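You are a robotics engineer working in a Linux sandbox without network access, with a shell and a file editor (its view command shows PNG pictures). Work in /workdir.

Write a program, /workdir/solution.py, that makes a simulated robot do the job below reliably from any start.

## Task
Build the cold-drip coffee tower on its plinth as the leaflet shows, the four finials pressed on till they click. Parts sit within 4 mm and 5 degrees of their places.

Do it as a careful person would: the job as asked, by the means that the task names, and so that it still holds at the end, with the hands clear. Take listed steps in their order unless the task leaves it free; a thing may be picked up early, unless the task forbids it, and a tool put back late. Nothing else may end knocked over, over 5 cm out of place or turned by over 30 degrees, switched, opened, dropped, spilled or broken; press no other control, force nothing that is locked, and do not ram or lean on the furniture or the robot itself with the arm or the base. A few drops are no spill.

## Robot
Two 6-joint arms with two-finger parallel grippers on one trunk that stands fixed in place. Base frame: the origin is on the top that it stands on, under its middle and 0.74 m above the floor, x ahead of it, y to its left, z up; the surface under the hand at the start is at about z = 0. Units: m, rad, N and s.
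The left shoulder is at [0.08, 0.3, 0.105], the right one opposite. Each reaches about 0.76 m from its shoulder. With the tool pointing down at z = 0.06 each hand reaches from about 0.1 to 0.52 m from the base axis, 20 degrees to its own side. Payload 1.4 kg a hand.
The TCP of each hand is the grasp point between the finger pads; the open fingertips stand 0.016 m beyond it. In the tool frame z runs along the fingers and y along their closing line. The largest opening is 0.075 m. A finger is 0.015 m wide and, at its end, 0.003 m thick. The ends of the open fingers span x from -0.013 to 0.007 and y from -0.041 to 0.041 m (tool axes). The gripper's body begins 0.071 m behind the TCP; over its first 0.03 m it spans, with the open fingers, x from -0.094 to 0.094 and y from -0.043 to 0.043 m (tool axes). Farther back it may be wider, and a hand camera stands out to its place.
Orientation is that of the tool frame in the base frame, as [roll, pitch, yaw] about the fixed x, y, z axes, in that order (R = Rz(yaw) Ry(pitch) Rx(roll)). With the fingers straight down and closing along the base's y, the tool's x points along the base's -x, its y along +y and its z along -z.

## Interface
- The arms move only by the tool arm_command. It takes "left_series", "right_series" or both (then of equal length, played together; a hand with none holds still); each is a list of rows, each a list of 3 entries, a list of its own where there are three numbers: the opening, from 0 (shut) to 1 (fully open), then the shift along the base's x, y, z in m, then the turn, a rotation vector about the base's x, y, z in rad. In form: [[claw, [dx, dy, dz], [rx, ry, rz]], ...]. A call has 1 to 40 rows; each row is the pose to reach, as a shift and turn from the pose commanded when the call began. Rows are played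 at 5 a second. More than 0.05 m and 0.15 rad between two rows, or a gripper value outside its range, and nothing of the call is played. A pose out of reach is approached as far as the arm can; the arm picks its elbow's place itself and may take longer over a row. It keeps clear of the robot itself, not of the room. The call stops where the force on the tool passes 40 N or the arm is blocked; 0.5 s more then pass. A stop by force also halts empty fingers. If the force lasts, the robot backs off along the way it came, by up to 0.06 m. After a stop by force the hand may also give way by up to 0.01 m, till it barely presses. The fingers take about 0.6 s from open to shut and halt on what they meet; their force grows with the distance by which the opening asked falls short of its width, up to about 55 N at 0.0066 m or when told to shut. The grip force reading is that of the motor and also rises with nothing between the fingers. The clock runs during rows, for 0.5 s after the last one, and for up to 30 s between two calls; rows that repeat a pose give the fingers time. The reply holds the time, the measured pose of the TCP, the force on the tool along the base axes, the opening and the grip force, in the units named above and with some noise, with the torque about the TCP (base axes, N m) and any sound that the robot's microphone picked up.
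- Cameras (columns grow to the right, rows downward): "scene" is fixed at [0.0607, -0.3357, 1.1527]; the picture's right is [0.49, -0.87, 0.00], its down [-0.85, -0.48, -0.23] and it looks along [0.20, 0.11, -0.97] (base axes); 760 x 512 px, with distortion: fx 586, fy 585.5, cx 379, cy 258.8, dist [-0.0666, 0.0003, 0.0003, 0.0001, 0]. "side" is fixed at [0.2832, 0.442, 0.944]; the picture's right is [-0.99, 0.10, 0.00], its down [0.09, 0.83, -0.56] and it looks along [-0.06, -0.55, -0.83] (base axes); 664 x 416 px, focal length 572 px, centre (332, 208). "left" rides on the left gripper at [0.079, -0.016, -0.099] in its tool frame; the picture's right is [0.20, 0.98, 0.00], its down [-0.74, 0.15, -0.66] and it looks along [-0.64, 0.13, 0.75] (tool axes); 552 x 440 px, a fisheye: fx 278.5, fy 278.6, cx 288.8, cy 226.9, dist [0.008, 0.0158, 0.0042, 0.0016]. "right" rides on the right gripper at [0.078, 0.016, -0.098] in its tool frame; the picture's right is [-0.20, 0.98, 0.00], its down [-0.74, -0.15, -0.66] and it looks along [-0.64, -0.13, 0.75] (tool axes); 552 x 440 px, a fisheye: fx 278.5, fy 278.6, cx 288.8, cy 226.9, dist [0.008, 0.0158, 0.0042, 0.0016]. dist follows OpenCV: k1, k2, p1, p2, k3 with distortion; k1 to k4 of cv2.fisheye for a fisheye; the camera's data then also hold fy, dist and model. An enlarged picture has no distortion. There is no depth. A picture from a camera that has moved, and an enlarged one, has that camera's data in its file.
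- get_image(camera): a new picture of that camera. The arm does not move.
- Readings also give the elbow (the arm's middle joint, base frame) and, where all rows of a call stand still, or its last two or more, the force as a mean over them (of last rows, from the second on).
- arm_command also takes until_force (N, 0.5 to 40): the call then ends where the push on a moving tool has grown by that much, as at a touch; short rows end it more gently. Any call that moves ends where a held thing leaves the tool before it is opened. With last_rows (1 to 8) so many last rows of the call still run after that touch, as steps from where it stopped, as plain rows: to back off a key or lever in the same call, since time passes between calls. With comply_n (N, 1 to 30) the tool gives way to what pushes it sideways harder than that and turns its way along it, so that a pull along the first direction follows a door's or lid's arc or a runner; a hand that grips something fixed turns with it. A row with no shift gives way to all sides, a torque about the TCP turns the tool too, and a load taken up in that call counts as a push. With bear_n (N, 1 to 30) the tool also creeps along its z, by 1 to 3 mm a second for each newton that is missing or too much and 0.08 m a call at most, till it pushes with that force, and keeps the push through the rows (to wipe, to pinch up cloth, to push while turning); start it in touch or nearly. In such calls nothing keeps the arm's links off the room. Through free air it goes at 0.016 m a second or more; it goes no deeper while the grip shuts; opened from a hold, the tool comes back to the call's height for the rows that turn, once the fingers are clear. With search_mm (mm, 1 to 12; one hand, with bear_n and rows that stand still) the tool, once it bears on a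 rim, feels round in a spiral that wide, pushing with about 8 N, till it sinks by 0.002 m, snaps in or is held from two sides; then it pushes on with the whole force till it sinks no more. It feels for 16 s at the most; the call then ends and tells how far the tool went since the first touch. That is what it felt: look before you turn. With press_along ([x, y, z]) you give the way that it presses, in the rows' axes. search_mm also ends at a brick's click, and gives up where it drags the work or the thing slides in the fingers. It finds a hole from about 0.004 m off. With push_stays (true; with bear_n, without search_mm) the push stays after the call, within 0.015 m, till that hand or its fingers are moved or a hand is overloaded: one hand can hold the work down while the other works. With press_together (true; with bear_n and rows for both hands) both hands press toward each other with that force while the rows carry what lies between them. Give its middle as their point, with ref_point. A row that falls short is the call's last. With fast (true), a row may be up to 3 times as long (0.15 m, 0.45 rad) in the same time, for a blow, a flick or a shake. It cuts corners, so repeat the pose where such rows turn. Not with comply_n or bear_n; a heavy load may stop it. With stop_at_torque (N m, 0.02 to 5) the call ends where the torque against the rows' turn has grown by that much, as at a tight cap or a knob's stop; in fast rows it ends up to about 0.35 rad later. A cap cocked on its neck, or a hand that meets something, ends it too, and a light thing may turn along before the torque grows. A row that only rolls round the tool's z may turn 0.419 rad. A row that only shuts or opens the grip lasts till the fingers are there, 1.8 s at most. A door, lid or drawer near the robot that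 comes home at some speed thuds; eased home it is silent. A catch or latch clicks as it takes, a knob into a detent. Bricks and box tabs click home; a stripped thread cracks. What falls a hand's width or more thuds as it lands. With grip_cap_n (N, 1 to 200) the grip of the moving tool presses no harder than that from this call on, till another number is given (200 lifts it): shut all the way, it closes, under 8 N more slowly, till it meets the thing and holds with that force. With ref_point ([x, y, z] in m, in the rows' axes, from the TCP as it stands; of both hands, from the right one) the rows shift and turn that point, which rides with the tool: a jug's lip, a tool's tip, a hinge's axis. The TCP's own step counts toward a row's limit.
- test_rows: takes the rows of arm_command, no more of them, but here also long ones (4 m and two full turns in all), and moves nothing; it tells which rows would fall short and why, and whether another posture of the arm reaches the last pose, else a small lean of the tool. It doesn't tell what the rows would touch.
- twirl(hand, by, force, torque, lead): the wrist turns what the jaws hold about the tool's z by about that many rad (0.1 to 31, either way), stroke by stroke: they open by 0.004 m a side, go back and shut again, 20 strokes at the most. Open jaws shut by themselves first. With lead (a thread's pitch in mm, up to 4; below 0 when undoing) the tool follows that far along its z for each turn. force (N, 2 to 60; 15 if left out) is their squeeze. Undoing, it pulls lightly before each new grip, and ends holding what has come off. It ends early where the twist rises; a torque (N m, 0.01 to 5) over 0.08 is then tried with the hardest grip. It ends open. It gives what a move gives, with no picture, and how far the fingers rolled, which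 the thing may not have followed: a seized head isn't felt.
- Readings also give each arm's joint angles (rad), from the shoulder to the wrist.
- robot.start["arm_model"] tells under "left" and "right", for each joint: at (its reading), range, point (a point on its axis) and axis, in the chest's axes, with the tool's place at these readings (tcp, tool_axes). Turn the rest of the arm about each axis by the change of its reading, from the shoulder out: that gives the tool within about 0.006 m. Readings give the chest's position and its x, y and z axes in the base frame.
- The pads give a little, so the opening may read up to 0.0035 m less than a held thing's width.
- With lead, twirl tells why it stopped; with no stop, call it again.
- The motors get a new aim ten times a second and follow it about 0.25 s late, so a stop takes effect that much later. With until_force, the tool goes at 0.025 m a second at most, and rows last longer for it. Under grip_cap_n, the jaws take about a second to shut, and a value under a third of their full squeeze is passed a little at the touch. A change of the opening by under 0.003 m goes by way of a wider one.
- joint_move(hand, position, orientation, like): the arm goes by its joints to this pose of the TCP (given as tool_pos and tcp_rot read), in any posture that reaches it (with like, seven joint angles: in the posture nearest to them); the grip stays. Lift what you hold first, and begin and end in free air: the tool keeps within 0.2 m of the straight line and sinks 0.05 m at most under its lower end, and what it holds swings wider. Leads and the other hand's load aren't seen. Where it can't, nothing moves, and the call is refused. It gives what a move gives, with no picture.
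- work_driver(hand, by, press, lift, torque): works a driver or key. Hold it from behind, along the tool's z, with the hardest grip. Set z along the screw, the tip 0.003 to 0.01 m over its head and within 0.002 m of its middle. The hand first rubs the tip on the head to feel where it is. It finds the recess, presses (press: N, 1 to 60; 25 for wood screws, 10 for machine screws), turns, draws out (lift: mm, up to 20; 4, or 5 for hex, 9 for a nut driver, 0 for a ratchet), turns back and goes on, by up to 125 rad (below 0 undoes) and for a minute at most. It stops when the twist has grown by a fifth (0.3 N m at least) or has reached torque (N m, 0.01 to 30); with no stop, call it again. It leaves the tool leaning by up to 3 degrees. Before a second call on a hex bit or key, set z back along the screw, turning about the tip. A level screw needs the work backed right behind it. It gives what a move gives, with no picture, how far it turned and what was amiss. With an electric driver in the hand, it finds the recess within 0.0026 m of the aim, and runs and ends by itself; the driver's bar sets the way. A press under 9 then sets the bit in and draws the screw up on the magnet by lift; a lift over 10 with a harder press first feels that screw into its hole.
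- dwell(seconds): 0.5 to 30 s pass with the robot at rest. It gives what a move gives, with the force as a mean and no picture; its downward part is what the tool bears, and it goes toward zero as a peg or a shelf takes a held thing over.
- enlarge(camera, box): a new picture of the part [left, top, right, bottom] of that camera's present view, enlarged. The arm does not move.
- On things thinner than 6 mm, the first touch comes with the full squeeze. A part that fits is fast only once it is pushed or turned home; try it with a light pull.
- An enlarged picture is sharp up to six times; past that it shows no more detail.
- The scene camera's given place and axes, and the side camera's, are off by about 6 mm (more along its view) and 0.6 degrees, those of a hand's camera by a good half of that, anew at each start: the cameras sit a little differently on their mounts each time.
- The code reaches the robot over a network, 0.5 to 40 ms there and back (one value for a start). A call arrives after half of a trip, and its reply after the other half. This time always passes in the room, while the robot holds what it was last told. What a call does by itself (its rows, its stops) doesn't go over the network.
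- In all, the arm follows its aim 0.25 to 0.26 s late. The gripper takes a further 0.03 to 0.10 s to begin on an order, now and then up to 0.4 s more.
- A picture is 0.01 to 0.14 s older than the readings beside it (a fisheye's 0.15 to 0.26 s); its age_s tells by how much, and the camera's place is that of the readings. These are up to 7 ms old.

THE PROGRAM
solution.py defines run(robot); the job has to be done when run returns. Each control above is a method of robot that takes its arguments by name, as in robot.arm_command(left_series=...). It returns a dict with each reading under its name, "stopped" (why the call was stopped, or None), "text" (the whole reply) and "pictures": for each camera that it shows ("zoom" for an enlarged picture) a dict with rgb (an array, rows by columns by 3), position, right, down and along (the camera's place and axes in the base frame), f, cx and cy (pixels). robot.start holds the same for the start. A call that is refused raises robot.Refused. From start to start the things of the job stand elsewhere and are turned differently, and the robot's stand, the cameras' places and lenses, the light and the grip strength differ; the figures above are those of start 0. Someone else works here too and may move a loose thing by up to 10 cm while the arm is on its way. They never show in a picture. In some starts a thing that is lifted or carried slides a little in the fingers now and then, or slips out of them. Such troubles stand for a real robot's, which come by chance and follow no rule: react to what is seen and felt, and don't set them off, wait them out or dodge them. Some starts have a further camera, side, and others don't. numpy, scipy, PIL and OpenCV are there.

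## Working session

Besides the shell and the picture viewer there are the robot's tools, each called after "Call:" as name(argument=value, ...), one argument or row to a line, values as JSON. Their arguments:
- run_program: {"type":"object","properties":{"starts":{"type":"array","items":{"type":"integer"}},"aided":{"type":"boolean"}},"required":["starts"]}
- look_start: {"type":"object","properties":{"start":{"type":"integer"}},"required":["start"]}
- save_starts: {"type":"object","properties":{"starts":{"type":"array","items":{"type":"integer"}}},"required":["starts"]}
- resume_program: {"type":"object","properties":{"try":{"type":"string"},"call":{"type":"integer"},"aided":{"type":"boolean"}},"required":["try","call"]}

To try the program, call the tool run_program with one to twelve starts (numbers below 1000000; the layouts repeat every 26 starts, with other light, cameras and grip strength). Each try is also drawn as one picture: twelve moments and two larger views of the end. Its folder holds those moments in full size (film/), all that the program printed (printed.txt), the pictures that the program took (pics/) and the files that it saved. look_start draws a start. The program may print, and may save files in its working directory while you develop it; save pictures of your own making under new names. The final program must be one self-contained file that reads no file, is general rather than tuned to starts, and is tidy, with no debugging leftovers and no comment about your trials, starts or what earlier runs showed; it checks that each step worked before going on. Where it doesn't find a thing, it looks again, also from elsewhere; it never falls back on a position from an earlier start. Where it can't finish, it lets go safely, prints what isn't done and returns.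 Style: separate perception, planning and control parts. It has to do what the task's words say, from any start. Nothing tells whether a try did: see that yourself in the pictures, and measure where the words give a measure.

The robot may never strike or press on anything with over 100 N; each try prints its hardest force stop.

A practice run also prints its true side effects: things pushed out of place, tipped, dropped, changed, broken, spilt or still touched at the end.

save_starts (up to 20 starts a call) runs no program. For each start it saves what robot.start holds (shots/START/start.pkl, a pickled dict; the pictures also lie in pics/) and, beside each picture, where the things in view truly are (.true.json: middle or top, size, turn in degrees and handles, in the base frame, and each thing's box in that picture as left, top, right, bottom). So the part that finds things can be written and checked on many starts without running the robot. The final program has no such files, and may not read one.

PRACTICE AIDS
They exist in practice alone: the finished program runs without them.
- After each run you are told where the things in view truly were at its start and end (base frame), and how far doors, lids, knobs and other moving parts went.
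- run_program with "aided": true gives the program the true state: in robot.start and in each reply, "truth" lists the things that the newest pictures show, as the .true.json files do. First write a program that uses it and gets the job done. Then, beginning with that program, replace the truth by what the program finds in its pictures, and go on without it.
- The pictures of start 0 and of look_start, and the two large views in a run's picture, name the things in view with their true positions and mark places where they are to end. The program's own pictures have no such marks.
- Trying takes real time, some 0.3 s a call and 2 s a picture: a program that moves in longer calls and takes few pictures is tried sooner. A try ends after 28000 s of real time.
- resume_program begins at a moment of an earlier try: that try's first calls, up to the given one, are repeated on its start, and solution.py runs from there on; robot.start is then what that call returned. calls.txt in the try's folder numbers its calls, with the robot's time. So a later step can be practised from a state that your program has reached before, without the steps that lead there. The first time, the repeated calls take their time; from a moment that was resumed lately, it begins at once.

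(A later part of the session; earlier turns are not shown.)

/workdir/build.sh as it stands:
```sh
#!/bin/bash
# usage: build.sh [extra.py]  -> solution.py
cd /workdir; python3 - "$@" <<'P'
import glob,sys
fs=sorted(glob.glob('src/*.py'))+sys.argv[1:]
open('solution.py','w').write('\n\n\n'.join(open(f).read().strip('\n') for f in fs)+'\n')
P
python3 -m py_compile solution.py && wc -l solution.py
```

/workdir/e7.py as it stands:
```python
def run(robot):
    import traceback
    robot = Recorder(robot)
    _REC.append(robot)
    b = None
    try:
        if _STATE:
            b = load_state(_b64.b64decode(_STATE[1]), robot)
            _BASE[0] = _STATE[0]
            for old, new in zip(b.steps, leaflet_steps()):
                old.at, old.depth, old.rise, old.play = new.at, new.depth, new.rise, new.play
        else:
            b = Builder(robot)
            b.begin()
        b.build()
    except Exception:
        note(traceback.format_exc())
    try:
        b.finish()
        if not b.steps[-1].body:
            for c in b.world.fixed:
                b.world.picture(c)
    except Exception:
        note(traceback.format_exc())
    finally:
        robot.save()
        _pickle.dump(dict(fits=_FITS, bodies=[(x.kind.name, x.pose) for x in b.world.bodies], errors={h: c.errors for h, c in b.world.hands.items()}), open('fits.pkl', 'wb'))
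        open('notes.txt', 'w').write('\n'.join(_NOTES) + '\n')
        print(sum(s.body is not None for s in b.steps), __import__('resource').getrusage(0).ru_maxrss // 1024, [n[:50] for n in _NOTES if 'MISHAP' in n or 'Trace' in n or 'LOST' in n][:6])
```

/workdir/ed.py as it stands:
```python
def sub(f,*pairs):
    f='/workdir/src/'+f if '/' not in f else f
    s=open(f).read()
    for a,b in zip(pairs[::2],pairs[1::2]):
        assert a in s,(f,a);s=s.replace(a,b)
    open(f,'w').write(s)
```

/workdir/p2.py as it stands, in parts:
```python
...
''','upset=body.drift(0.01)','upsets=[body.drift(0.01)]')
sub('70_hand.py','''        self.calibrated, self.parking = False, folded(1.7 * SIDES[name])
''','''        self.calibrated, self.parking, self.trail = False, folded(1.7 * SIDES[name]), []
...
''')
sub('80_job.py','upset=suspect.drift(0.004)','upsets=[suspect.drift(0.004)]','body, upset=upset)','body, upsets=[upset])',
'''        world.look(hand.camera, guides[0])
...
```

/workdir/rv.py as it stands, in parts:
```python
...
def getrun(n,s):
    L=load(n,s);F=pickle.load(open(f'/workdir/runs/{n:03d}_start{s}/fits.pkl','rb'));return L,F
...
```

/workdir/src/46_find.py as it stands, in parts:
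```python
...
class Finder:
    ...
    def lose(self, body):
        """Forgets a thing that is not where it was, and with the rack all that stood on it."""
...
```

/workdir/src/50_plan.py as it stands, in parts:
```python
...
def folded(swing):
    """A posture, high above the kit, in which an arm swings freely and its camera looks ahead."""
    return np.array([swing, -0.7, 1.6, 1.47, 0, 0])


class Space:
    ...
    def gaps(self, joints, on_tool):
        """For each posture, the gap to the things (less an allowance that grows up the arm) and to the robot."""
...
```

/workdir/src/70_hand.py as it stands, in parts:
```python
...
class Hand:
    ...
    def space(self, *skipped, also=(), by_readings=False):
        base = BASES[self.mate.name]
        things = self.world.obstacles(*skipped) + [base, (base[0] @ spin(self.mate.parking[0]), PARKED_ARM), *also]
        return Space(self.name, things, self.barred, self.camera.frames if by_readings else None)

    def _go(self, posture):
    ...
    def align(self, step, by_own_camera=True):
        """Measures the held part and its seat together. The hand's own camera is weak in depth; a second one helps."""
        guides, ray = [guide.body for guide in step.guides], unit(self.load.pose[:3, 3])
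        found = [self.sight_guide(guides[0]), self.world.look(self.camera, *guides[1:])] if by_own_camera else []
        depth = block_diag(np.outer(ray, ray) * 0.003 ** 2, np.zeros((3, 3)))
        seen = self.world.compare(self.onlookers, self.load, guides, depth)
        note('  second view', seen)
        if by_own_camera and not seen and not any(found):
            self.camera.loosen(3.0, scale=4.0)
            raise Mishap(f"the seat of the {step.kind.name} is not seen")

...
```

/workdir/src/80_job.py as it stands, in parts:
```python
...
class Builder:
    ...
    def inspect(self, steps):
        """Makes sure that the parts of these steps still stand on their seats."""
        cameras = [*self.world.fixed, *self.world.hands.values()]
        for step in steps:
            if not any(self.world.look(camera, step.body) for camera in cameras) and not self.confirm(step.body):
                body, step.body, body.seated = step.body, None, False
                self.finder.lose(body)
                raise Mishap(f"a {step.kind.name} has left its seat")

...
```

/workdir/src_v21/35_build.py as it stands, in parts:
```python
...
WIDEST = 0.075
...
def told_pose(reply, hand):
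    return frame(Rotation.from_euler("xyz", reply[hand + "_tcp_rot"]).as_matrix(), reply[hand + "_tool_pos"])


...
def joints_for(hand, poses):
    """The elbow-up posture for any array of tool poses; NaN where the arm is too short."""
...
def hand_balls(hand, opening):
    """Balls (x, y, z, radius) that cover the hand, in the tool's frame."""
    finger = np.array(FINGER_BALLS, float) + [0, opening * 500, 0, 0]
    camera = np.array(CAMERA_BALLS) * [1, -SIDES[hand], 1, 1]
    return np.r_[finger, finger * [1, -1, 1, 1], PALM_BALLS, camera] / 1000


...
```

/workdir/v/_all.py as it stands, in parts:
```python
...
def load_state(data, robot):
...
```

```bash
cd /workdir && python - <<'E'
from ed import sub
sub('80_job.py','''                body, step.body, body.seated = step.body, None, False
                self.finder.lose(body)
''','''                self.finder.lose(step.body)
                step.body.seated, step.body = False, None
''')
E
cat > m19.py <<'E'
from rv import *
class R: pass
L,F=getrun(21,133)
b=load_state(open('runs/021_start133/state_01_32.bin','rb').read(),R());w=b.world
h=b.hands['right'];J=joints_for('right',told_pose(L['log'][59]['r'],'right'))
h.camera.joints=J;h.camera.errors=F['errors']['right'];h.trail=[]
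h.arm.can_follow=lambda c:True;h.arm.follow=lambda p,pace:print(np.round(p,2))
for goal in (folded(J[0]),h.parking,np.r_[-1.7,-.35,1.35,1.45,0,0]):
    h.trail=[];t=time.time();h._go(goal);print(time.time()-t)
print(h.parking,[g.round(3) for g in h.space().gaps(h.parking[None],hand_balls('right',WIDEST))])
E
python m19.py; (timeout 500 python smoke.py 3 > v/o1.txt 2>&1 &  timeout 500 python smoke.py 10 > v/o2.txt 2>&1; wait); tail -n 4 v/o1.txt v/o2.txt | cut -c1-200
```

```text
[[ 1.13  0.29  1.22  1.48  0.34  1.37]
 [ 1.38 -0.7   1.6   1.47  0.    0.  ]]
4.614278078079224
[[ 1.13  0.29  1.22  1.48  0.34  1.37]
 [ 1.19 -0.7   1.6   1.47  0.    0.  ]]
4.248233079910278
[[-1.7  -0.35  1.35  1.45  0.    0.  ]]
0.04230523109436035
[ 1.1924 -0.7     1.6     1.47    0.      0.    ] [array([0.154]), array([0.067])]
==> v/o1.txt <==
ValueError: diag requires an array of at least two dimensions

 done 1 calls 45 pics 17 sim 155 cpu 36 noview 0
   r:0.9/8

==> v/o2.txt <==
ValueError: diag requires an array of at least two dimensions

 done 1 calls 34 pics 19 sim 99 cpu 19 noview 0
   r:1.19/8
```

```bash
cd /workdir && tail -n 14 v/o1.txt | cut -c1-160; grep -n "upset" smoke.py
```

```text
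3 missing ['shelf'] plinth [0.21 0.1 ] 22s
workdir/v/_all.py", line 1124, in <genexpr>
    margin = 0.003 + 2.5 * np.sqrt(doubt) + sum(1.5 * np.sqrt(upset.diagonal()[:3].max()) for upset in upsets[:1])
                                                              ~~~~~~~~~~~~~~^^
ValueError: diag requires an array of at least two dimensions

 done 1 calls 45 pics 17 sim 155 cpu 36 noview 0
   r:0.9/8
```

```bash
cd /workdir && python - <<'E'
from ed import sub
sub('70_hand.py','self.load, guides, depth)','self.load, guides, [depth])')
E
grep -n "compare(" src/*.py | cut -c1-150; (timeout 500 python smoke.py 3 > v/o1.txt 2>&1 &  timeout 500 python smoke.py 10 > v/o2.txt 2>&1; wait); tail -n 4 v/o1.txt v/o2.txt | cut -c1-200
```

```text
src/44_world.py:150:    def compare(self, cameras, body, guides, upsets=()):
src/70_hand.py:212:        seen = self.world.compare(self.onlookers, self.load, guides, [depth])
src/80_job.py:216:        seen = [bool(world.look(hand.camera, body, upsets=[upset])), world.compare(hand.onlookers, body, guides)]
==> v/o1.txt <==
3 missing ['shelf'] plinth [0.21 0.1 ] 21s
 done 21 calls 357 pics 364 sim 799 cpu 80 noview 8
   r:0.9/8 l:1.16/8 l:0.98/16 l:1.07/16 l:0.99/16 l:0.92/8 r:1.08/24 r:0.37/30 l:0.98/30 l:0.89/36 l:1.03/30 l:0.92/36 l:0.48/30 r:0.71/30 r:0.63/36 l:0.71/30 l:0.65/42 r:0.87/42 l:0.69/56 l:0.62/42

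==> v/o2.txt <==
10 missing [] plinth [0.26 0.04] 8s
 done 21 calls 357 pics 394 sim 764 cpu 75 noview 0
   r:1.19/8 l:1.07/16 l:0.96/24 l:1.07/24 l:1.02/8 l:0.92/16 r:1.07/24 r:0.38/24 l:1.03/30 l:0.91/36 l:1.03/30 l:0.96/30 l:0.54/36 l:0.71/30 r:0.66/30 l:0.7/30 l:0.67/36 r:0.98/36 l:0.93/48 l:(array([
```

```bash
cd /workdir && ./build.sh rec.py e7.py && python -c "import ast;ast.parse(open('solution.py').read())" && cp -r src src_v22
du -sh runs; df -h . | tail -1; free -m | head -2
```

```text
2652 solution.py
13G	runs
/dev/vda        252G   15G   67G  18% /
               total        used        free      shared  buff/cache   available
Mem:            3984         404        3247          13         616        3580
```

Call:
run_program(
  starts=[133,137,140,142,143,144,145,146,147,149,150,151],
  aided=false,
)

```text
start 133: the program ran to its end; ended at 1185 s after 973 calls; force stops 0; side effects: none; picture: runs/022_start133/film.png
truly, at the start (base frame, m): wooden leg middle [0.245, 0.446, 0.062], turned -101.0 degrees; brass post middle [0.298, 0.435, 0.058], turned -101.0 degrees; wooden leg middle [0.236, 0.395, 0.062], turned -101.0 degrees; brass post middle [0.289, 0.384, 0.058], turned -101.0 degrees; wooden leg middle [0.226, 0.344, 0.062], turned -101.0 degrees; brass post middle [0.279, 0.333, 0.058], turned -101.0 degrees; wooden leg middle [0.216, 0.293, 0.062], turned -101.0 degrees; brass post middle [0.269, 0.282, 0.058], turned -101.0 degrees; tower shelf middle [0.4, 0.386, 0.005], turned 100.0 degrees; tower shelf middle [0.112, 0.452, 0.005], turned 99.0 degrees; carafe middle [0.097, 0.043, 0.031], turned 104.0 degrees; narrow coffee cylinder middle [0.385, -0.017, 0.033], turned -168.0 degrees; wide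 water flask middle [0.118, -0.056, 0.036], turned 127.0 degrees; drip filter middle [0.173, -0.174, 0.03], turned 143.0 degrees; valve needle middle [0.232, 0.236, 0.057], turned -101.0 degrees; flask lid middle [0.333, -0.166, 0.012], turned 27.0 degrees
truly, at the end (base frame, m): wooden leg middle [0.231, 0.038, 0.072], turned 140.0 degrees; brass post middle [0.195, 0.142, 0.163], turned -161.0 degrees; wooden leg middle [0.195, 0.038, 0.072], turned -150.0 degrees; brass post middle [0.231, 0.142, 0.163], turned -160.0 degrees; wooden leg middle [0.231, 0.142, 0.072], turned 160.0 degrees; brass post middle [0.195, 0.038, 0.163], turned -161.0 degrees; wooden leg middle [0.195, 0.142, 0.072], turned -131.0 degrees; brass post middle [0.231, 0.038, 0.163], turned -180.0 degrees; tower shelf middle [0.212, 0.09, 0.109], turned -90.0 degrees; tower shelf middle [0.212, 0.09, 0.197], turned -90.0 degrees; carafe middle [0.213, 0.089, 0.051], turned 100.0 degrees; narrow coffee cylinder middle [0.212, 0.09, 0.131], turned -178.0 degrees; wide water flask middle [0.212, 0.09, 0.222], turned 157.0 degrees; drip filter middle [0.213, 0.09, 0.147], turned -157.0 degrees; valve needle middle [0.212, 0.09, 0.239], turned -95.0 degrees; flask lid middle [0.211, 0.089, 0.264], turned 8.0 degrees
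21 240 []

start 137: the program ran to its end; ended at 1129 s after 967 calls; force stops 0; side effects: none; picture: runs/022_start137/film.png
truly, at the start (base frame, m): wooden leg middle [0.322, 0.149, 0.062], turned -97.0 degrees; brass post middle [0.376, 0.142, 0.058], turned -97.0 degrees; wooden leg middle [0.315, 0.097, 0.062], turned -97.0 degrees; brass post middle [0.369, 0.091, 0.058], turned -97.0 degrees; wooden leg middle [0.309, 0.046, 0.062], turned -97.0 degrees; brass post middle [0.362, 0.039, 0.058], turned -97.0 degrees; wooden leg middle [0.302, -0.006, 0.062], turned -97.0 degrees; brass post middle [0.356, -0.013, 0.058], turned -97.0 degrees; tower shelf middle [0.054, -0.113, 0.005], turned -21.0 degrees; tower shelf middle [0.132, 0.092, 0.005], turned -35.0 degrees; carafe middle [0.532, -0.517, 0.031], turned -27.0 degrees; narrow coffee cylinder middle [0.403, -0.602, 0.033], turned -98.0 degrees; wide water flask middle [0.334, -0.702, 0.036], turned 143.0 degrees; drip filter middle [0.426, -0.342, 0.03], turned 140.0 degrees; valve needle middle [0.322, -0.061, 0.057], turned -97.0 degrees; flask lid middle [0.207, -0.387, 0.012], turned 70.0 degrees
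truly, at the end (base frame, m): wooden leg middle [0.245, -0.158, 0.072], turned -160.0 degrees; brass post middle [0.245, -0.157, 0.163], turned -119.0 degrees; wooden leg middle [0.281, -0.158, 0.072], turned -120.0 degrees; brass post middle [0.281, -0.157, 0.163], turned -119.0 degrees; wooden leg middle [0.281, -0.262, 0.072], turned -180.0 degrees; brass post middle [0.246, -0.261, 0.163], turned -139.0 degrees; wooden leg middle [0.245, -0.262, 0.072], turned -149.0 degrees; brass post middle [0.281, -0.261, 0.163], turned -131.0 degrees; tower shelf middle [0.264, -0.209, 0.197], turned -90.0 degrees; tower shelf middle [0.263, -0.21, 0.109], turned -90.0 degrees; carafe middle [0.263, -0.21, 0.051], turned 14.0 degrees; narrow coffee cylinder middle [0.263, -0.209, 0.131], turned -38.0 degrees; wide water flask middle [0.265, -0.21, 0.222], turned -116.0 degrees; drip filter middle [0.263, -0.209, 0.147], turned 160.0 degrees; valve needle middle [0.265, -0.21, 0.239], turned -110.0 degrees; flask lid middle [0.265, -0.21, 0.264], turned 60.0 degrees
21 240 []

start 140: the program ran to its end; ended at 1134 s after 979 calls; force stops 0; side effects: none; picture: runs/022_start140/film.png
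truly, at the start (base frame, m): wooden leg middle [0.362, 0.396, 0.062], turned -76.0 degrees; brass post middle [0.414, 0.409, 0.058], turned -76.0 degrees; wooden leg middle [0.374, 0.346, 0.062], turned -76.0 degrees; brass post middle [0.427, 0.359, 0.058], turned -76.0 degrees; wooden leg middle [0.387, 0.295, 0.062], turned -76.0 degrees; brass post middle [0.439, 0.308, 0.058], turned -76.0 degrees; wooden leg middle [0.4, 0.245, 0.062], turned -76.0 degrees; brass post middle [0.452, 0.258, 0.058], turned -76.0 degrees; tower shelf middle [0.415, 0.089, 0.005], turned -141.0 degrees; tower shelf middle [0.236, 0.21, 0.005], turned -157.0 degrees; carafe middle [0.446, -0.287, 0.031], turned -139.0 degrees; narrow coffee cylinder middle [0.156, 0.025, 0.033], turned 40.0 degrees; wide water flask middle [0.271, -0.427, 0.036], turned 133.0 degrees; drip filter middle [0.402, -0.106, 0.03], turned -175.0 degrees; valve needle middle [0.439, 0.201, 0.057], turned -76.0 degrees; flask lid middle [0.011, -0.157, 0.012], turned 93.0 degrees
truly, at the end (base frame, m): wooden leg middle [0.281, -0.012, 0.072], turned -151.0 degrees; brass post middle [0.281, -0.012, 0.163], turned -150.0 degrees; wooden leg middle [0.245, -0.012, 0.072], turned -88.0 degrees; brass post middle [0.245, 0.092, 0.163], turned -121.0 degrees; wooden leg middle [0.281, 0.092, 0.072], turned -119.0 degrees; brass post middle [0.246, -0.012, 0.163], turned -106.0 degrees; wooden leg middle [0.245, 0.092, 0.072], turned -80.0 degrees; brass post middle [0.281, 0.092, 0.163], turned -110.0 degrees; tower shelf middle [0.263, 0.041, 0.197], turned 90.0 degrees; tower shelf middle [0.263, 0.041, 0.109], turned 90.0 degrees; carafe middle [0.262, 0.04, 0.051], turned -79.0 degrees; narrow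 coffee cylinder middle [0.263, 0.041, 0.131], turned 81.0 degrees; wide water flask middle [0.263, 0.042, 0.222], turned -127.0 degrees; drip filter middle [0.262, 0.042, 0.147], turned -144.0 degrees; valve needle middle [0.263, 0.042, 0.239], turned -110.0 degrees; flask lid middle [0.263, 0.042, 0.264], turned 173.0 degrees
21 241 []

start 142: the program ran to its end; ended at 1224 s after 983 calls; force stops 0; side effects: none; picture: runs/022_start142/film.png
truly, at the start (base frame, m): wooden leg middle [0.304, -0.005, 0.062], turned -91.0 degrees; brass post middle [0.358, -0.005, 0.058], turned -91.0 degrees; wooden leg middle [0.304, -0.057, 0.062], turned -91.0 degrees; brass post middle [0.358, -0.057, 0.058], turned -91.0 degrees; wooden leg middle [0.303, -0.109, 0.062], turned -91.0 degrees; brass post middle [0.357, -0.109, 0.058], turned -91.0 degrees; wooden leg middle [0.302, -0.161, 0.062], turned -91.0 degrees; brass post middle [0.356, -0.161, 0.058], turned -91.0 degrees; tower shelf middle [0.142, -0.107, 0.005], turned -76.0 degrees; tower shelf middle [0.572, -0.124, 0.005], turned -136.0 degrees; carafe middle [0.154, -0.322, 0.031], turned 1.0 degrees; narrow coffee cylinder middle [0.445, -0.507, 0.033], turned 27.0 degrees; wide water flask middle [0.301, -0.553, 0.036], turned 70.0 degrees; drip filter middle [0.364, -0.715, 0.03], turned 137.0 degrees; valve needle middle [0.329, -0.213, 0.057], turned -91.0 degrees; flask lid middle [0.13, -0.739, 0.012], turned 10.0 degrees
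truly, at the end (base frame, m): wooden leg middle [0.281, -0.462, 0.072], turned 169.0 degrees; brass post middle [0.245, -0.358, 0.163], turned -160.0 degrees; wooden leg middle [0.245, -0.462, 0.072], turned -163.0 degrees; brass post middle [0.281, -0.358, 0.163], turned -141.0 degrees; wooden leg middle [0.281, -0.358, 0.072], turned -151.0 degrees; brass post middle [0.245, -0.462, 0.163], turned -141.0 degrees; wooden leg middle [0.245, -0.358, 0.072], turned -104.0 degrees; brass post middle [0.281, -0.462, 0.163], turned -160.0 degrees; tower shelf middle [0.263, -0.41, 0.109], turned 90.0 degrees; tower shelf middle [0.263, -0.41, 0.197], turned -90.0 degrees; carafe middle [0.263, -0.409, 0.051], turned 111.0 degrees; narrow coffee cylinder middle [0.263, -0.409, 0.131], turned 26.0 degrees; wide water flask middle [0.262, -0.41, 0.222], turned 20.0 degrees; drip filter middle [0.264, -0.409, 0.147], turned 157.0 degrees; valve needle middle [0.262, -0.41, 0.239], turned -140.0 degrees; flask lid middle [0.263, -0.409, 0.264], turned 60.0 degrees
21 240 ['75 MISHAP stopped in row 7 (right hand): the held ', '77   LOST carafe 0.0 [ 0.169 -0.35   0.145]']

start 143: the program ran to its end; ended at 1077 s after 980 calls; force stops 0; side effects: none; picture: runs/022_start143/film.png
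truly, at the start (base frame, m): wooden leg middle [0.271, 0.26, 0.062], turned -82.0 degrees; brass post middle [0.324, 0.267, 0.058], turned -82.0 degrees; wooden leg middle [0.278, 0.209, 0.062], turned -82.0 degrees; brass post middle [0.331, 0.216, 0.058], turned -82.0 degrees; wooden leg middle [0.285, 0.157, 0.062], turned -82.0 degrees; brass post middle [0.338, 0.164, 0.058], turned -82.0 degrees; wooden leg middle [0.291, 0.106, 0.062], turned -82.0 degrees; brass post middle [0.345, 0.113, 0.058], turned -82.0 degrees; tower shelf middle [0.119, 0.124, 0.005], turned -59.0 degrees; tower shelf middle [0.482, 0.32, 0.005], turned 75.0 degrees; carafe middle [0.078, -0.1, 0.031], turned 131.0 degrees; narrow coffee cylinder middle [0.312, -0.479, 0.033], turned 155.0 degrees; wide water flask middle [0.28, -0.255, 0.036], turned 130.0 degrees; drip filter middle [0.398, -0.246, 0.03], turned -92.0 degrees; valve needle middle [0.325, 0.058, 0.057], turned -82.0 degrees; flask lid middle [0.217, -0.446, 0.012], turned 102.0 degrees
truly, at the end (base frame, m): wooden leg middle [0.245, -0.058, 0.072], turned -89.0 degrees; brass post middle [0.281, -0.058, 0.163], turned -140.0 degrees; wooden leg middle [0.281, -0.058, 0.072], turned -91.0 degrees; brass post middle [0.245, -0.058, 0.163], turned -102.0 degrees; wooden leg middle [0.245, -0.162, 0.072], turned -130.0 degrees; brass post middle [0.245, -0.162, 0.163], turned -109.0 degrees; wooden leg middle [0.281, -0.162, 0.072], turned -90.0 degrees; brass post middle [0.281, -0.161, 0.163], turned -110.0 degrees; tower shelf middle [0.263, -0.11, 0.197], turned -90.0 degrees; tower shelf middle [0.263, -0.109, 0.109], turned -90.0 degrees; carafe middle [0.263, -0.111, 0.051], turned -179.0 degrees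; narrow coffee cylinder middle [0.262, -0.109, 0.131], turned -135.0 degrees; wide water flask middle [0.263, -0.11, 0.222], turned 100.0 degrees; drip filter middle [0.263, -0.109, 0.147], turned -63.0 degrees; valve needle middle [0.263, -0.11, 0.239], turned -101.0 degrees; flask lid middle [0.264, -0.11, 0.264], turned -160.0 degrees
21 241 []

start 144: the program ran to its end; ended at 1143 s after 949 calls; force stops 0; side effects: none; picture: runs/022_start144/film.png
truly, at the start (base frame, m): wooden leg middle [0.364, 0.054, 0.062], turned -81.0 degrees; brass post middle [0.418, 0.062, 0.058], turned -81.0 degrees; wooden leg middle [0.373, 0.002, 0.062], turned -81.0 degrees; brass post middle [0.426, 0.011, 0.058], turned -81.0 degrees; wooden leg middle [0.381, -0.049, 0.062], turned -81.0 degrees; brass post middle [0.434, -0.04, 0.058], turned -81.0 degrees; wooden leg middle [0.389, -0.1, 0.062], turned -81.0 degrees; brass post middle [0.443, -0.092, 0.058], turned -81.0 degrees; tower shelf middle [0.208, -0.131, 0.005], turned -64.0 degrees; tower shelf middle [0.125, 0.074, 0.005], turned -104.0 degrees; carafe middle [0.403, -0.553, 0.031], turned 54.0 degrees; narrow coffee cylinder middle [0.306, -0.752, 0.033], turned 122.0 degrees; wide water flask middle [0.307, -0.444, 0.036], turned -96.0 degrees; drip filter middle [0.357, -0.321, 0.03], turned -172.0 degrees; valve needle middle [0.425, -0.147, 0.057], turned -81.0 degrees; flask lid middle [0.122, -0.461, 0.012], turned -151.0 degrees
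truly, at the end (base frame, m): wooden leg middle [0.245, -0.258, 0.072], turned -140.0 degrees; brass post middle [0.245, -0.257, 0.163], turned -120.0 degrees; wooden leg middle [0.281, -0.258, 0.072], turned -99.0 degrees; brass post middle [0.281, -0.258, 0.163], turned -110.0 degrees; wooden leg middle [0.245, -0.362, 0.072], turned -161.0 degrees; brass post middle [0.245, -0.361, 0.163], turned -139.0 degrees; wooden leg middle [0.281, -0.362, 0.072], turned -119.0 degrees; brass post middle [0.281, -0.362, 0.163], turned -120.0 degrees; tower shelf middle [0.263, -0.309, 0.109], turned -90.0 degrees; tower shelf middle [0.263, -0.309, 0.197], turned 90.0 degrees; carafe middle [0.262, -0.309, 0.051], turned 94.0 degrees; narrow coffee cylinder middle [0.262, -0.309, 0.131], turned -178.0 degrees; wide water flask middle [0.263, -0.308, 0.222], turned -135.0 degrees; drip filter middle [0.262, -0.309, 0.147], turned -91.0 degrees; valve needle middle [0.263, -0.308, 0.239], turned -89.0 degrees; flask lid middle [0.264, -0.308, 0.264], turned -23.0 degrees
21 241 []

start 145: the program ran to its end; ended at 1278 s after 1052 calls; force stops 0; side effects: none; picture: runs/022_start145/film.png
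truly, at the start (base frame, m): wooden leg middle [0.368, -0.109, 0.062], turned -87.0 degrees; brass post middle [0.422, -0.106, 0.058], turned -87.0 degrees; wooden leg middle [0.371, -0.161, 0.062], turned -87.0 degrees; brass post middle [0.424, -0.158, 0.058], turned -87.0 degrees; wooden leg middle [0.373, -0.213, 0.062], turned -87.0 degrees; brass post middle [0.427, -0.21, 0.058], turned -87.0 degrees; wooden leg middle [0.376, -0.265, 0.062], turned -87.0 degrees; brass post middle [0.43, -0.262, 0.058], turned -87.0 degrees; tower shelf middle [0.249, -0.254, 0.005], turned -162.0 degrees; tower shelf middle [0.16, -0.086, 0.005], turned -5.0 degrees; carafe middle [0.135, -0.792, 0.031], turned -63.0 degrees; narrow coffee cylinder middle [0.37, -0.534, 0.033], turned -103.0 degrees; wide water flask middle [0.056, -0.517, 0.036], turned -141.0 degrees; drip filter middle [0.505, -0.772, 0.03], turned 137.0 degrees; valve needle middle [0.406, -0.316, 0.057], turned -87.0 degrees; flask lid middle [0.31, -0.854, 0.012], turned -79.0 degrees
truly, at the end (base frame, m): wooden leg middle [0.282, -0.462, 0.072], turned 179.0 degrees; brass post middle [0.246, -0.358, 0.163], turned -130.0 degrees; wooden leg middle [0.245, -0.462, 0.072], turned -111.0 degrees; brass post middle [0.282, -0.359, 0.163], turned -120.0 degrees; wooden leg middle [0.245, -0.358, 0.072], turned -102.0 degrees; brass post middle [0.245, -0.462, 0.163], turned -121.0 degrees; wooden leg middle [0.281, -0.358, 0.072], turned -111.0 degrees; brass post middle [0.282, -0.462, 0.163], turned -131.0 degrees; tower shelf middle [0.264, -0.41, 0.197], turned -90.0 degrees; tower shelf middle [0.263, -0.41, 0.109], turned -91.0 degrees; carafe middle [0.264, -0.41, 0.051], turned -34.0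 degrees; narrow coffee cylinder middle [0.264, -0.409, 0.131], turned -73.0 degrees; wide water flask middle [0.265, -0.41, 0.222], turned -63.0 degrees; drip filter middle [0.265, -0.41, 0.147], turned 157.0 degrees; valve needle middle [0.265, -0.41, 0.239], turned -100.0 degrees; flask lid middle [0.265, -0.409, 0.264], turned -51.0 degrees
21 241 []

start 146: the program ran to its end; ended at 1123 s after 1003 calls; force stops 0; side effects: none; picture: runs/022_start146/film.png
truly, at the start (base frame, m): wooden leg middle [0.32, 0.232, 0.062], turned -68.0 degrees; brass post middle [0.37, 0.252, 0.058], turned -68.0 degrees; wooden leg middle [0.339, 0.183, 0.062], turned -68.0 degrees; brass post middle [0.389, 0.203, 0.058], turned -68.0 degrees; wooden leg middle [0.359, 0.135, 0.062], turned -68.0 degrees; brass post middle [0.409, 0.155, 0.058], turned -68.0 degrees; wooden leg middle [0.378, 0.087, 0.062], turned -68.0 degrees; brass post middle [0.428, 0.107, 0.058], turned -68.0 degrees; tower shelf middle [0.456, -0.091, 0.005], turned 94.0 degrees; tower shelf middle [0.149, 0.132, 0.005], turned -119.0 degrees; carafe middle [0.377, -0.262, 0.031], turned -175.0 degrees; narrow coffee cylinder middle [0.369, -0.154, 0.033], turned 145.0 degrees; wide water flask middle [0.261, -0.511, 0.036], turned -143.0 degrees; drip filter middle [0.4, -0.357, 0.03], turned -8.0 degrees; valve needle middle [0.422, 0.048, 0.057], turned -68.0 degrees; flask lid middle [0.164, -0.338, 0.012], turned 110.0 degrees
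truly, at the end (base frame, m): wooden leg middle [0.245, -0.058, 0.072], turned -60.0 degrees; brass post middle [0.281, -0.058, 0.163], turned -120.0 degrees; wooden leg middle [0.281, -0.058, 0.072], turned -90.0 degrees; brass post middle [0.244, -0.058, 0.163], turned -80.0 degrees; wooden leg middle [0.245, -0.162, 0.072], turned -100.0 degrees; brass post middle [0.244, -0.161, 0.163], turned -91.0 degrees; wooden leg middle [0.281, -0.162, 0.072], turned -90.0 degrees; brass post middle [0.281, -0.161, 0.163], turned -100.0 degrees; tower shelf middle [0.263, -0.11, 0.109], turned 90.0 degrees; tower shelf middle [0.262, -0.11, 0.197], turned -90.0 degrees; carafe middle [0.263, -0.11, 0.051], turned -125.0 degrees; narrow coffee cylinder middle [0.262, -0.109, 0.131], turned 146.0 degrees; wide water flask middle [0.262, -0.109, 0.222], turned -53.0 degrees; drip filter middle [0.263, -0.109, 0.147], turned 42.0 degrees; valve needle middle [0.262, -0.11, 0.239], turned -90.0 degrees; flask lid middle [0.263, -0.109, 0.264], turned 145.0 degrees
21 241 []

start 147: the program ran to its end; ended at 1234 s after 1027 calls; force stops 0; side effects: none; picture: runs/022_start147/film.png
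truly, at the start (base frame, m): wooden leg middle [0.382, -0.015, 0.062], turned -91.0 degrees; brass post middle [0.436, -0.016, 0.058], turned -91.0 degrees; wooden leg middle [0.38, -0.067, 0.062], turned -91.0 degrees; brass post middle [0.434, -0.068, 0.058], turned -91.0 degrees; wooden leg middle [0.379, -0.119, 0.062], turned -91.0 degrees; brass post middle [0.433, -0.12, 0.058], turned -91.0 degrees; wooden leg middle [0.378, -0.171, 0.062], turned -91.0 degrees; brass post middle [0.432, -0.172, 0.058], turned -91.0 degrees; tower shelf middle [0.074, -0.133, 0.005], turned 91.0 degrees; tower shelf middle [0.261, -0.018, 0.005], turned -53.0 degrees; carafe middle [0.449, -0.321, 0.031], turned 53.0 degrees; narrow coffee cylinder middle [0.056, -0.537, 0.033], turned -51.0 degrees; wide water flask middle [0.239, -0.471, 0.036], turned 129.0 degrees; drip filter middle [0.367, -0.325, 0.03], turned -83.0 degrees; valve needle middle [0.403, -0.223, 0.057], turned -91.0 degrees; flask lid middle [0.255, -0.751, 0.012], turned -72.0 degrees
truly, at the end (base frame, m): wooden leg middle [0.281, -0.362, 0.072], turned -170.0 degrees; brass post middle [0.245, -0.258, 0.163], turned -120.0 degrees; wooden leg middle [0.245, -0.362, 0.072], turned -150.0 degrees; brass post middle [0.281, -0.258, 0.163], turned -110.0 degrees; wooden leg middle [0.281, -0.258, 0.072], turned -140.0 degrees; brass post middle [0.245, -0.362, 0.163], turned -142.0 degrees; wooden leg middle [0.245, -0.258, 0.072], turned -101.0 degrees; brass post middle [0.281, -0.362, 0.163], turned -130.0 degrees; tower shelf middle [0.264, -0.31, 0.197], turned -90.0 degrees; tower shelf middle [0.263, -0.31, 0.109], turned -90.0 degrees; carafe middle [0.263, -0.31, 0.051], turned 53.0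 degrees; narrow coffee cylinder middle [0.263, -0.31, 0.131], turned 40.0 degrees; wide water flask middle [0.264, -0.311, 0.222], turned 179.0 degrees; drip filter middle [0.262, -0.311, 0.147], turned -23.0 degrees; valve needle middle [0.265, -0.311, 0.239], turned -84.0 degrees; flask lid middle [0.265, -0.311, 0.264], turned -3.0 degrees
21 240 []

start 149: the program ran to its end; ended at 1360 s after 1163 calls; force stops 0; side effects: none; picture: runs/022_start149/film.png
truly, at the start (base frame, m): wooden leg middle [0.321, 0.557, 0.062], turned -90.0 degrees; brass post middle [0.375, 0.556, 0.058], turned -90.0 degrees; wooden leg middle [0.321, 0.505, 0.062], turned -90.0 degrees; brass post middle [0.375, 0.504, 0.058], turned -90.0 degrees; wooden leg middle [0.32, 0.453, 0.062], turned -90.0 degrees; brass post middle [0.374, 0.452, 0.058], turned -90.0 degrees; wooden leg middle [0.32, 0.401, 0.062], turned -90.0 degrees; brass post middle [0.374, 0.4, 0.058], turned -90.0 degrees; tower shelf middle [0.454, 0.318, 0.005], turned -81.0 degrees; tower shelf middle [0.135, 0.549, 0.005], turned -146.0 degrees; carafe middle [0.445, 0.045, 0.031], turned 170.0 degrees; narrow coffee cylinder middle [0.413, -0.148, 0.033], turned 45.0 degrees; wide water flask middle [0.129, 0.035, 0.036], turned 14.0 degrees; drip filter middle [0.171, 0.292, 0.03], turned 133.0 degrees; valve needle middle [0.347, 0.349, 0.057], turned -90.0 degrees; flask lid middle [0.18, -0.058, 0.012], turned 62.0 degrees
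truly, at the end (base frame, m): wooden leg middle [0.281, 0.138, 0.072], turned 170.0 degrees; brass post middle [0.245, 0.241, 0.163], turned -150.0 degrees; wooden leg middle [0.245, 0.138, 0.072], turned -161.0 degrees; brass post middle [0.281, 0.242, 0.163], turned -141.0 degrees; wooden leg middle [0.281, 0.242, 0.072], turned 150.0 degrees; brass post middle [0.245, 0.138, 0.163], turned -140.0 degrees; wooden leg middle [0.245, 0.242, 0.072], turned -101.0 degrees; brass post middle [0.281, 0.138, 0.163], turned -150.0 degrees; tower shelf middle [0.263, 0.19, 0.197], turned -89.0 degrees; tower shelf middle [0.263, 0.19, 0.109], turned 90.0 degrees; carafe middle [0.263, 0.19, 0.051], turned 139.0 degrees; narrow coffee cylinder middle [0.264, 0.191, 0.131], turned 65.0 degrees; wide water flask middle [0.262, 0.189, 0.222], turned 34.0 degrees; drip filter middle [0.264, 0.192, 0.147], turned 104.0 degrees; valve needle middle [0.263, 0.189, 0.239], turned -130.0 degrees; flask lid middle [0.262, 0.189, 0.264], turned 101.0 degrees
21 263 ['819 MISHAP the arm fell short of its aim', '871 MISHAP stopped in row 9 (left hand): the held ', '872   LOST finial 0.0 [0.191 0.548 0.1  ]']

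start 150: the program ran to its end; ended at 1244 s after 1032 calls; force stops 0; side effects: none; picture: runs/022_start150/film.png
truly, at the start (base frame, m): wooden leg middle [0.37, -0.008, 0.062], turned -95.0 degrees; brass post middle [0.424, -0.013, 0.058], turned -95.0 degrees; wooden leg middle [0.365, -0.06, 0.062], turned -95.0 degrees; brass post middle [0.419, -0.065, 0.058], turned -95.0 degrees; wooden leg middle [0.361, -0.112, 0.062], turned -95.0 degrees; brass post middle [0.414, -0.116, 0.058], turned -95.0 degrees; wooden leg middle [0.356, -0.163, 0.062], turned -95.0 degrees; brass post middle [0.41, -0.168, 0.058], turned -95.0 degrees; tower shelf middle [0.402, -0.321, 0.005], turned 159.0 degrees; tower shelf middle [0.232, -0.135, 0.005], turned 134.0 degrees; carafe middle [0.024, -0.492, 0.031], turned -149.0 degrees; narrow coffee cylinder middle [0.414, -0.855, 0.033], turned -140.0 degrees; wide water flask middle [0.137, -0.759, 0.036], turned -147.0 degrees; drip filter middle [0.381, -0.51, 0.03], turned -89.0 degrees; valve needle middle [0.378, -0.218, 0.057], turned -95.0 degrees; flask lid middle [0.311, -0.667, 0.012], turned -3.0 degrees
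truly, at the end (base frame, m): wooden leg middle [0.281, -0.462, 0.072], turned 169.0 degrees; brass post middle [0.246, -0.358, 0.163], turned -150.0 degrees; wooden leg middle [0.245, -0.462, 0.072], turned -149.0 degrees; brass post middle [0.281, -0.358, 0.163], turned -142.0 degrees; brass post middle [0.245, -0.462, 0.163], turned -140.0 degrees; wooden leg middle [0.245, -0.358, 0.072], turned -100.0 degrees; brass post middle [0.281, -0.463, 0.163], turned -160.0 degrees; tower shelf middle [0.263, -0.41, 0.109], turned 90.0 degrees; tower shelf middle [0.264, -0.411, 0.197], turned 90.0 degrees; carafe middle [0.264, -0.41, 0.051], turned -79.0 degrees; narrow coffee cylinder middle [0.263, -0.41, 0.131], turned -131.0 degrees; wide water flask middle [0.264, -0.411, 0.222], turned -106.0 degrees; drip filter middle [0.264, -0.411, 0.147], turned -60.0 degrees; valve needle middle [0.264, -0.411, 0.239], turned -136.0 degrees; flask lid middle [0.264, -0.411, 0.264], turned 32.0 degrees; finial middle [0.281, -0.463, 0.214], turned -152.0 degrees
21 256 []

start 151: the program ran to its end; ended at 1316 s after 1113 calls; force stops 0; side effects: none; picture: runs/022_start151/film.png
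truly, at the start (base frame, m): wooden leg middle [0.371, 0.181, 0.062], turned -93.0 degrees; brass post middle [0.425, 0.178, 0.058], turned -93.0 degrees; wooden leg middle [0.368, 0.129, 0.062], turned -93.0 degrees; brass post middle [0.422, 0.126, 0.058], turned -93.0 degrees; wooden leg middle [0.365, 0.077, 0.062], turned -93.0 degrees; brass post middle [0.419, 0.074, 0.058], turned -93.0 degrees; wooden leg middle [0.362, 0.026, 0.062], turned -93.0 degrees; brass post middle [0.416, 0.023, 0.058], turned -93.0 degrees; tower shelf middle [0.198, -0.007, 0.005], turned -149.0 degrees; tower shelf middle [0.152, 0.143, 0.005], turned 129.0 degrees; carafe middle [0.434, -0.157, 0.031], turned 142.0 degrees; narrow coffee cylinder middle [0.403, -0.406, 0.033], turned -89.0 degrees; wide water flask middle [0.322, -0.569, 0.036], turned -74.0 degrees; drip filter middle [0.307, -0.693, 0.03], turned -73.0 degrees; valve needle middle [0.386, -0.028, 0.057], turned -93.0 degrees; flask lid middle [0.17, -0.604, 0.012], turned -44.0 degrees
truly, at the end (base frame, m): wooden leg middle [0.246, -0.158, 0.072], turned -108.0 degrees; brass post middle [0.246, -0.158, 0.163], turned -109.0 degrees; brass post middle [0.281, -0.159, 0.163], turned -108.0 degrees; wooden leg middle [0.245, -0.262, 0.072], turned -150.0 degrees; brass post middle [0.245, -0.261, 0.163], turned -127.0 degrees; wooden leg middle [0.281, -0.262, 0.072], turned 179.0 degrees; brass post middle [0.281, -0.262, 0.163], turned -126.0 degrees; tower shelf middle [0.263, -0.21, 0.109], turned -90.0 degrees; tower shelf middle [0.264, -0.21, 0.197], turned 90.0 degrees; carafe middle [0.263, -0.21, 0.051], turned 142.0 degrees; narrow coffee cylinder middle [0.264, -0.211, 0.131], turned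 -49.0 degrees; wide water flask middle [0.263, -0.211, 0.222], turned 16.0 degrees; drip filter middle [0.263, -0.211, 0.147], turned 5.0 degrees; valve needle middle [0.263, -0.211, 0.239], turned -90.0 degrees; flask lid middle [0.264, -0.211, 0.264], turned 43.0 degrees; finial middle [0.245, -0.261, 0.214], turned 46.0 degrees
21 253 ['663 MISHAP the shelf is not where it was', '735 MISHAP stopped in row 8 (right hand): the held', '737   LOST shelf 0.0 [ 0.227 -0.043  0.142]']
```

```bash
cd /workdir
for d in runs/022_start*; do echo "$(basename $d) snaps $(grep -c 'heard snap' $d/notes.txt) thud $(grep -c 'heard.*thud' $d/notes.txt) other $(grep heard $d/notes.txt | grep -vc -E 'snap|thud') entered $(grep -c ' entered' $d/notes.txt) steps $(grep -c STEP $d/notes.txt) jog $(grep -c jogged $d/notes.txt) confirm $(grep -c confirm $d/notes.txt) barred $(grep -c barred $d/notes.txt) ups1 $(grep -c 'upset [12]' $d/notes.txt)"; done; grep -H -E "upset [12]|jogged" runs/022_start*/notes.txt | sed 's/runs.022_start//; s/.notes.txt//' | cut -c1-130; grep -H " placed" runs/022_start*/notes.txt | grep False | sed 's/runs.022_start//; s/.notes.txt//' | cut -c1-100 | head -30
```

```text
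022_start133 snaps 4 thud 0 other 0 entered 21 steps 20 jog 0 confirm 0 barred 0 ups1 0
022_start137 snaps 4 thud 0 other 0 entered 20 steps 20 jog 0 confirm 0 barred 0 ups1 0
022_start140 snaps 4 thud 0 other 0 entered 20 steps 20 jog 0 confirm 0 barred 0 ups1 0
022_start142 snaps 4 thud 0 other 0 entered 20 steps 21 jog 0 confirm 0 barred 0 ups1 0
022_start143 snaps 4 thud 0 other 0 entered 21 steps 20 jog 0 confirm 0 barred 1 ups1 0
022_start144 snaps 4 thud 0 other 0 entered 21 steps 20 jog 0 confirm 0 barred 0 ups1 0
022_start145 snaps 4 thud 0 other 0 entered 28 steps 20 jog 0 confirm 0 barred 0 ups1 0
022_start146 snaps 4 thud 0 other 0 entered 21 steps 21 jog 0 confirm 0 barred 0 ups1 0
022_start147 snaps 4 thud 0 other 0 entered 24 steps 21 jog 0 confirm 0 barred 4 ups1 0
022_start149 snaps 4 thud 0 other 0 entered 20 steps 23 jog 0 confirm 1 barred 4 ups1 0
022_start150 snaps 4 thud 0 other 0 entered 24 steps 20 jog 0 confirm 0 barred 0 ups1 0
022_start151 snaps 4 thud 0 other 0 entered 26 steps 23 jog 0 confirm 0 barred 0 ups1 0
```

View /workdir/runs/022_start149/film.png

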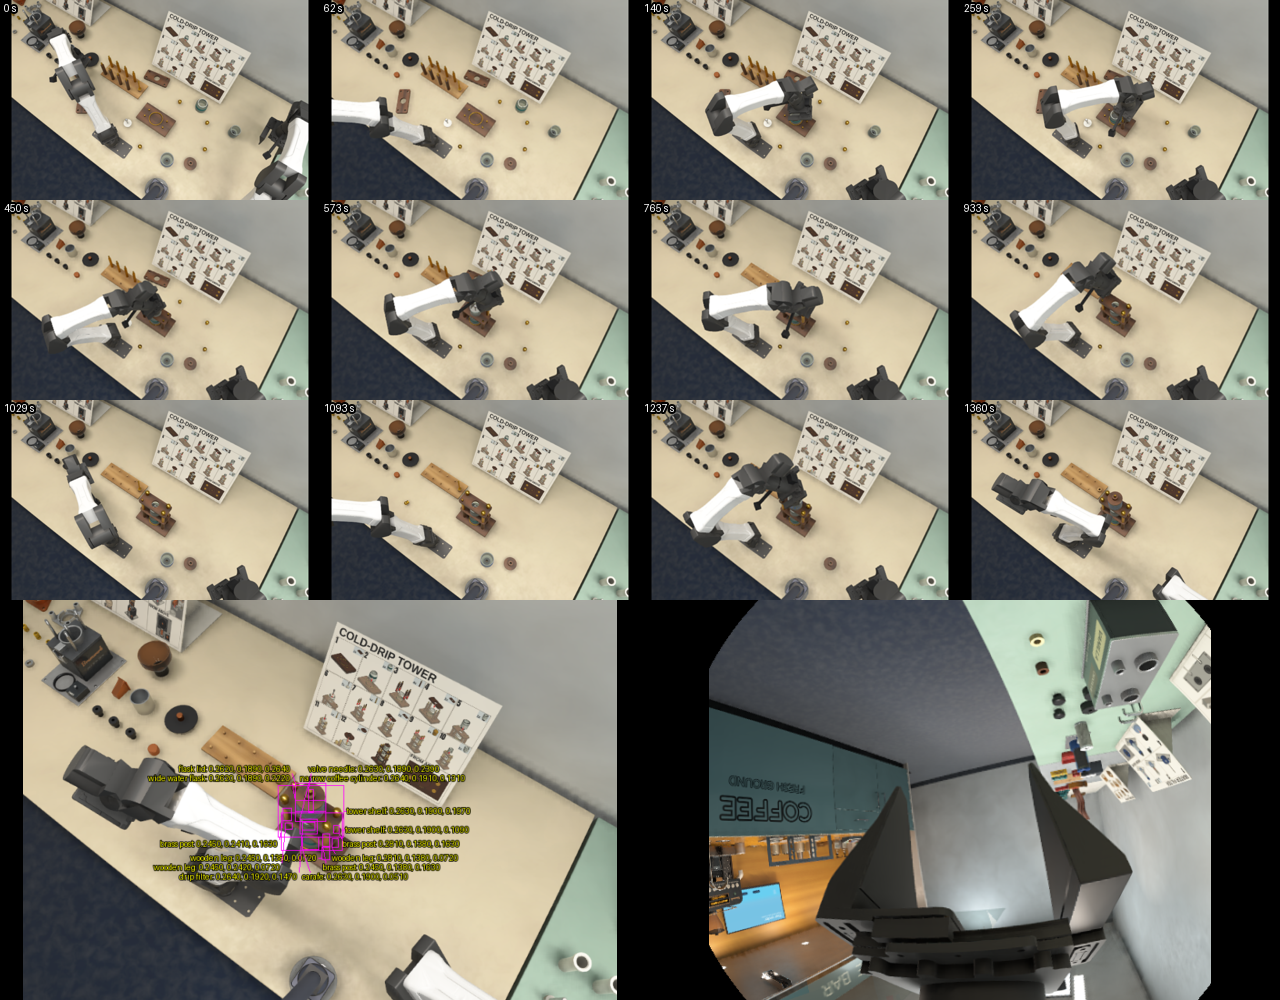

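```bash
cd /workdir && for s in 145 151 147 150; do echo == $s; awk '/STEP/{if(n>1)print st, "pecks",n; st=$0; n=0} / entered/{n++} END{if(n>1)print st,"pecks",n}' runs/022_start$s/notes.txt | cut -c1-120; done; grep -E "STEP|MISHAP|LOST|confirm|survey|barred|fallen" runs/022_start149/notes.txt | awk '$1>780' | cut -c1-140 | head -40; grep -H " placed" runs/022_start*/notes.txt | python -c "
import sys,re,numpy as np
A=[]
for l in sys.stdin:
    m=re.search(r'\] \[([^\]]*)\] ([\d.]+)',l);v=np.array(m.group(1).split(),float);A.append((np.hypot(*v[:2]),v[2],float(m.group(2))))
A=np.array(A);print(len(A),np.percentile(A,[1,50,90,99,100],axis=0).round(1).T)"
```

```text
== 145
879 STEP lid right 0.6 42 0.022 True  pecks 9
== 151
259 STEP wooden leg left 0.87 36 0.017 True  pecks 5
336 STEP shelf right 0.76 16 0.058 True  pecks 3
== 147
929 STEP lid right 0.58 48 0.022 True  pecks 5
== 150
926 STEP lid right 0.59 48 0.022 True  pecks 5
815 STEP finial left 0.24 30 0.019 True 
819 MISHAP the arm fell short of its aim
824   barred left [-1.37 -0.87  2.76  0.85 -0.33 -0.58]
826 STEP finial left 0.28 0 0.019 (array([0.168, 0.598]), np.False_) 
855 STEP finial left 0.69 36 0.019 True 
871 MISHAP stopped in row 9 (left hand): the held thing left the tool; the commanded pose is now the measured one
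872   LOST finial 0.0 [0.191 0.548 0.1  ]
894   fallen? scene finial (array([0.22 , 0.387, 0.011]), 87, 0.26, 89)
895   fallen? scene finial (array([0.217, 0.394, 0.008]), 98, 0.33, 84)
896   fallen? scene finial (array([ 0.733, -0.106,  0.013]), 85, 0.29, 80)
897   fallen? scene finial (array([ 0.717, -0.35 ,  0.006]), 91, 0.3, 85)
898   fallen? scene finial (array([ 0.734, -0.128,  0.011]), 80, 0.29, 89)
899   fallen? scene finial (array([0.253, 0.67 , 0.01 ]), 86, 0.21, 80)
900   fallen? scene finial (array([0.309, 0.559, 0.017]), 86, 0.19, 106)
901   fallen? scene finial (array([0.217, 0.423, 0.01 ]), 85, 0.16, 78)
902   fallen? scene finial (array([0.223, 0.668, 0.012]), 84, 0.31, 80)
903   fallen? scene finial (array([0.309, 0.559, 0.021]), 98, 0.26, 85)
904   fallen? scene finial (array([0.312, 0.559, 0.018]), 92, 0.24, 77)
904 survey scene {'finial': 1}
914   fallen? scene finial (array([ 0.731, -0.133,  0.014]), 91, 0.24, 78)
915   fallen? scene finial (array([ 0.717, -0.35 ,  0.005]), 90, 0.29, 84)
916   fallen? scene finial (array([ 0.732, -0.119,  0.013]), 85, 0.23, 79)
917   fallen? scene finial (array([ 0.733, -0.062,  0.013]), 85, 0.25, 79)
918   fallen? scene finial (array([ 0.734, -0.147,  0.012]), 81, 0.26, 79)
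919   fallen? scene finial (array([0.146, 0.685, 0.009]), 86, 0.0, 101)
920   fallen? scene finial (array([0.135, 0.452, 0.009]), 87, 0.0, 88)
921   fallen? scene finial (array([0.132, 0.45 , 0.009]), 87, 0.0, 85)
922   fallen? scene finial (array([0.135, 0.451, 0.009]), 87, 0.0, 90)
923   fallen? scene finial (array([0.135, 0.45 , 0.008]), 87, 0.0, 88)
924   fallen? scene finial (array([0.134, 0.679, 0.009]), 87, 0.0, 90)
924 survey scene {'finial': 1}
935   fallen? side finial (array([ 0.332, -0.024,  0.01 ]), 87, 0.27, 81)
936   fallen? side finial (array([0.363, 0.001, 0.001]), 12, 0.26, 84)
937   fallen? side finial (array([-0.168,  0.137,  0.006]), 89, 0.02, 68)
938   fallen? side finial (array([-0.153,  0.126,  0.009]), 86, 0.01, 78)
939   fallen? side finial (array([ 0.35 , -0.011,  0.012]), 90, 0.3, 78)
940   fallen? side finial (array([0.191, 0.485, 0.012]), 99, 0.42, 86)
941   fallen? side finial (array([0.185, 0.45 , 0.007]), 66, 0.31, 63)
942   fallen? side finial (array([0.184, 0.447, 0.008]), 92, 0.35, 90)
943   fallen? side finial (array([0.184, 0.45 , 0.008]), 74, 0.37, 83)
240 [[ 0.   0.5  1.   1.5  3.1]
 [-1.3  0.1  0.5  0.7  0.7]
 [ 0.   0.2  0.6  1.8  2.2]]
```

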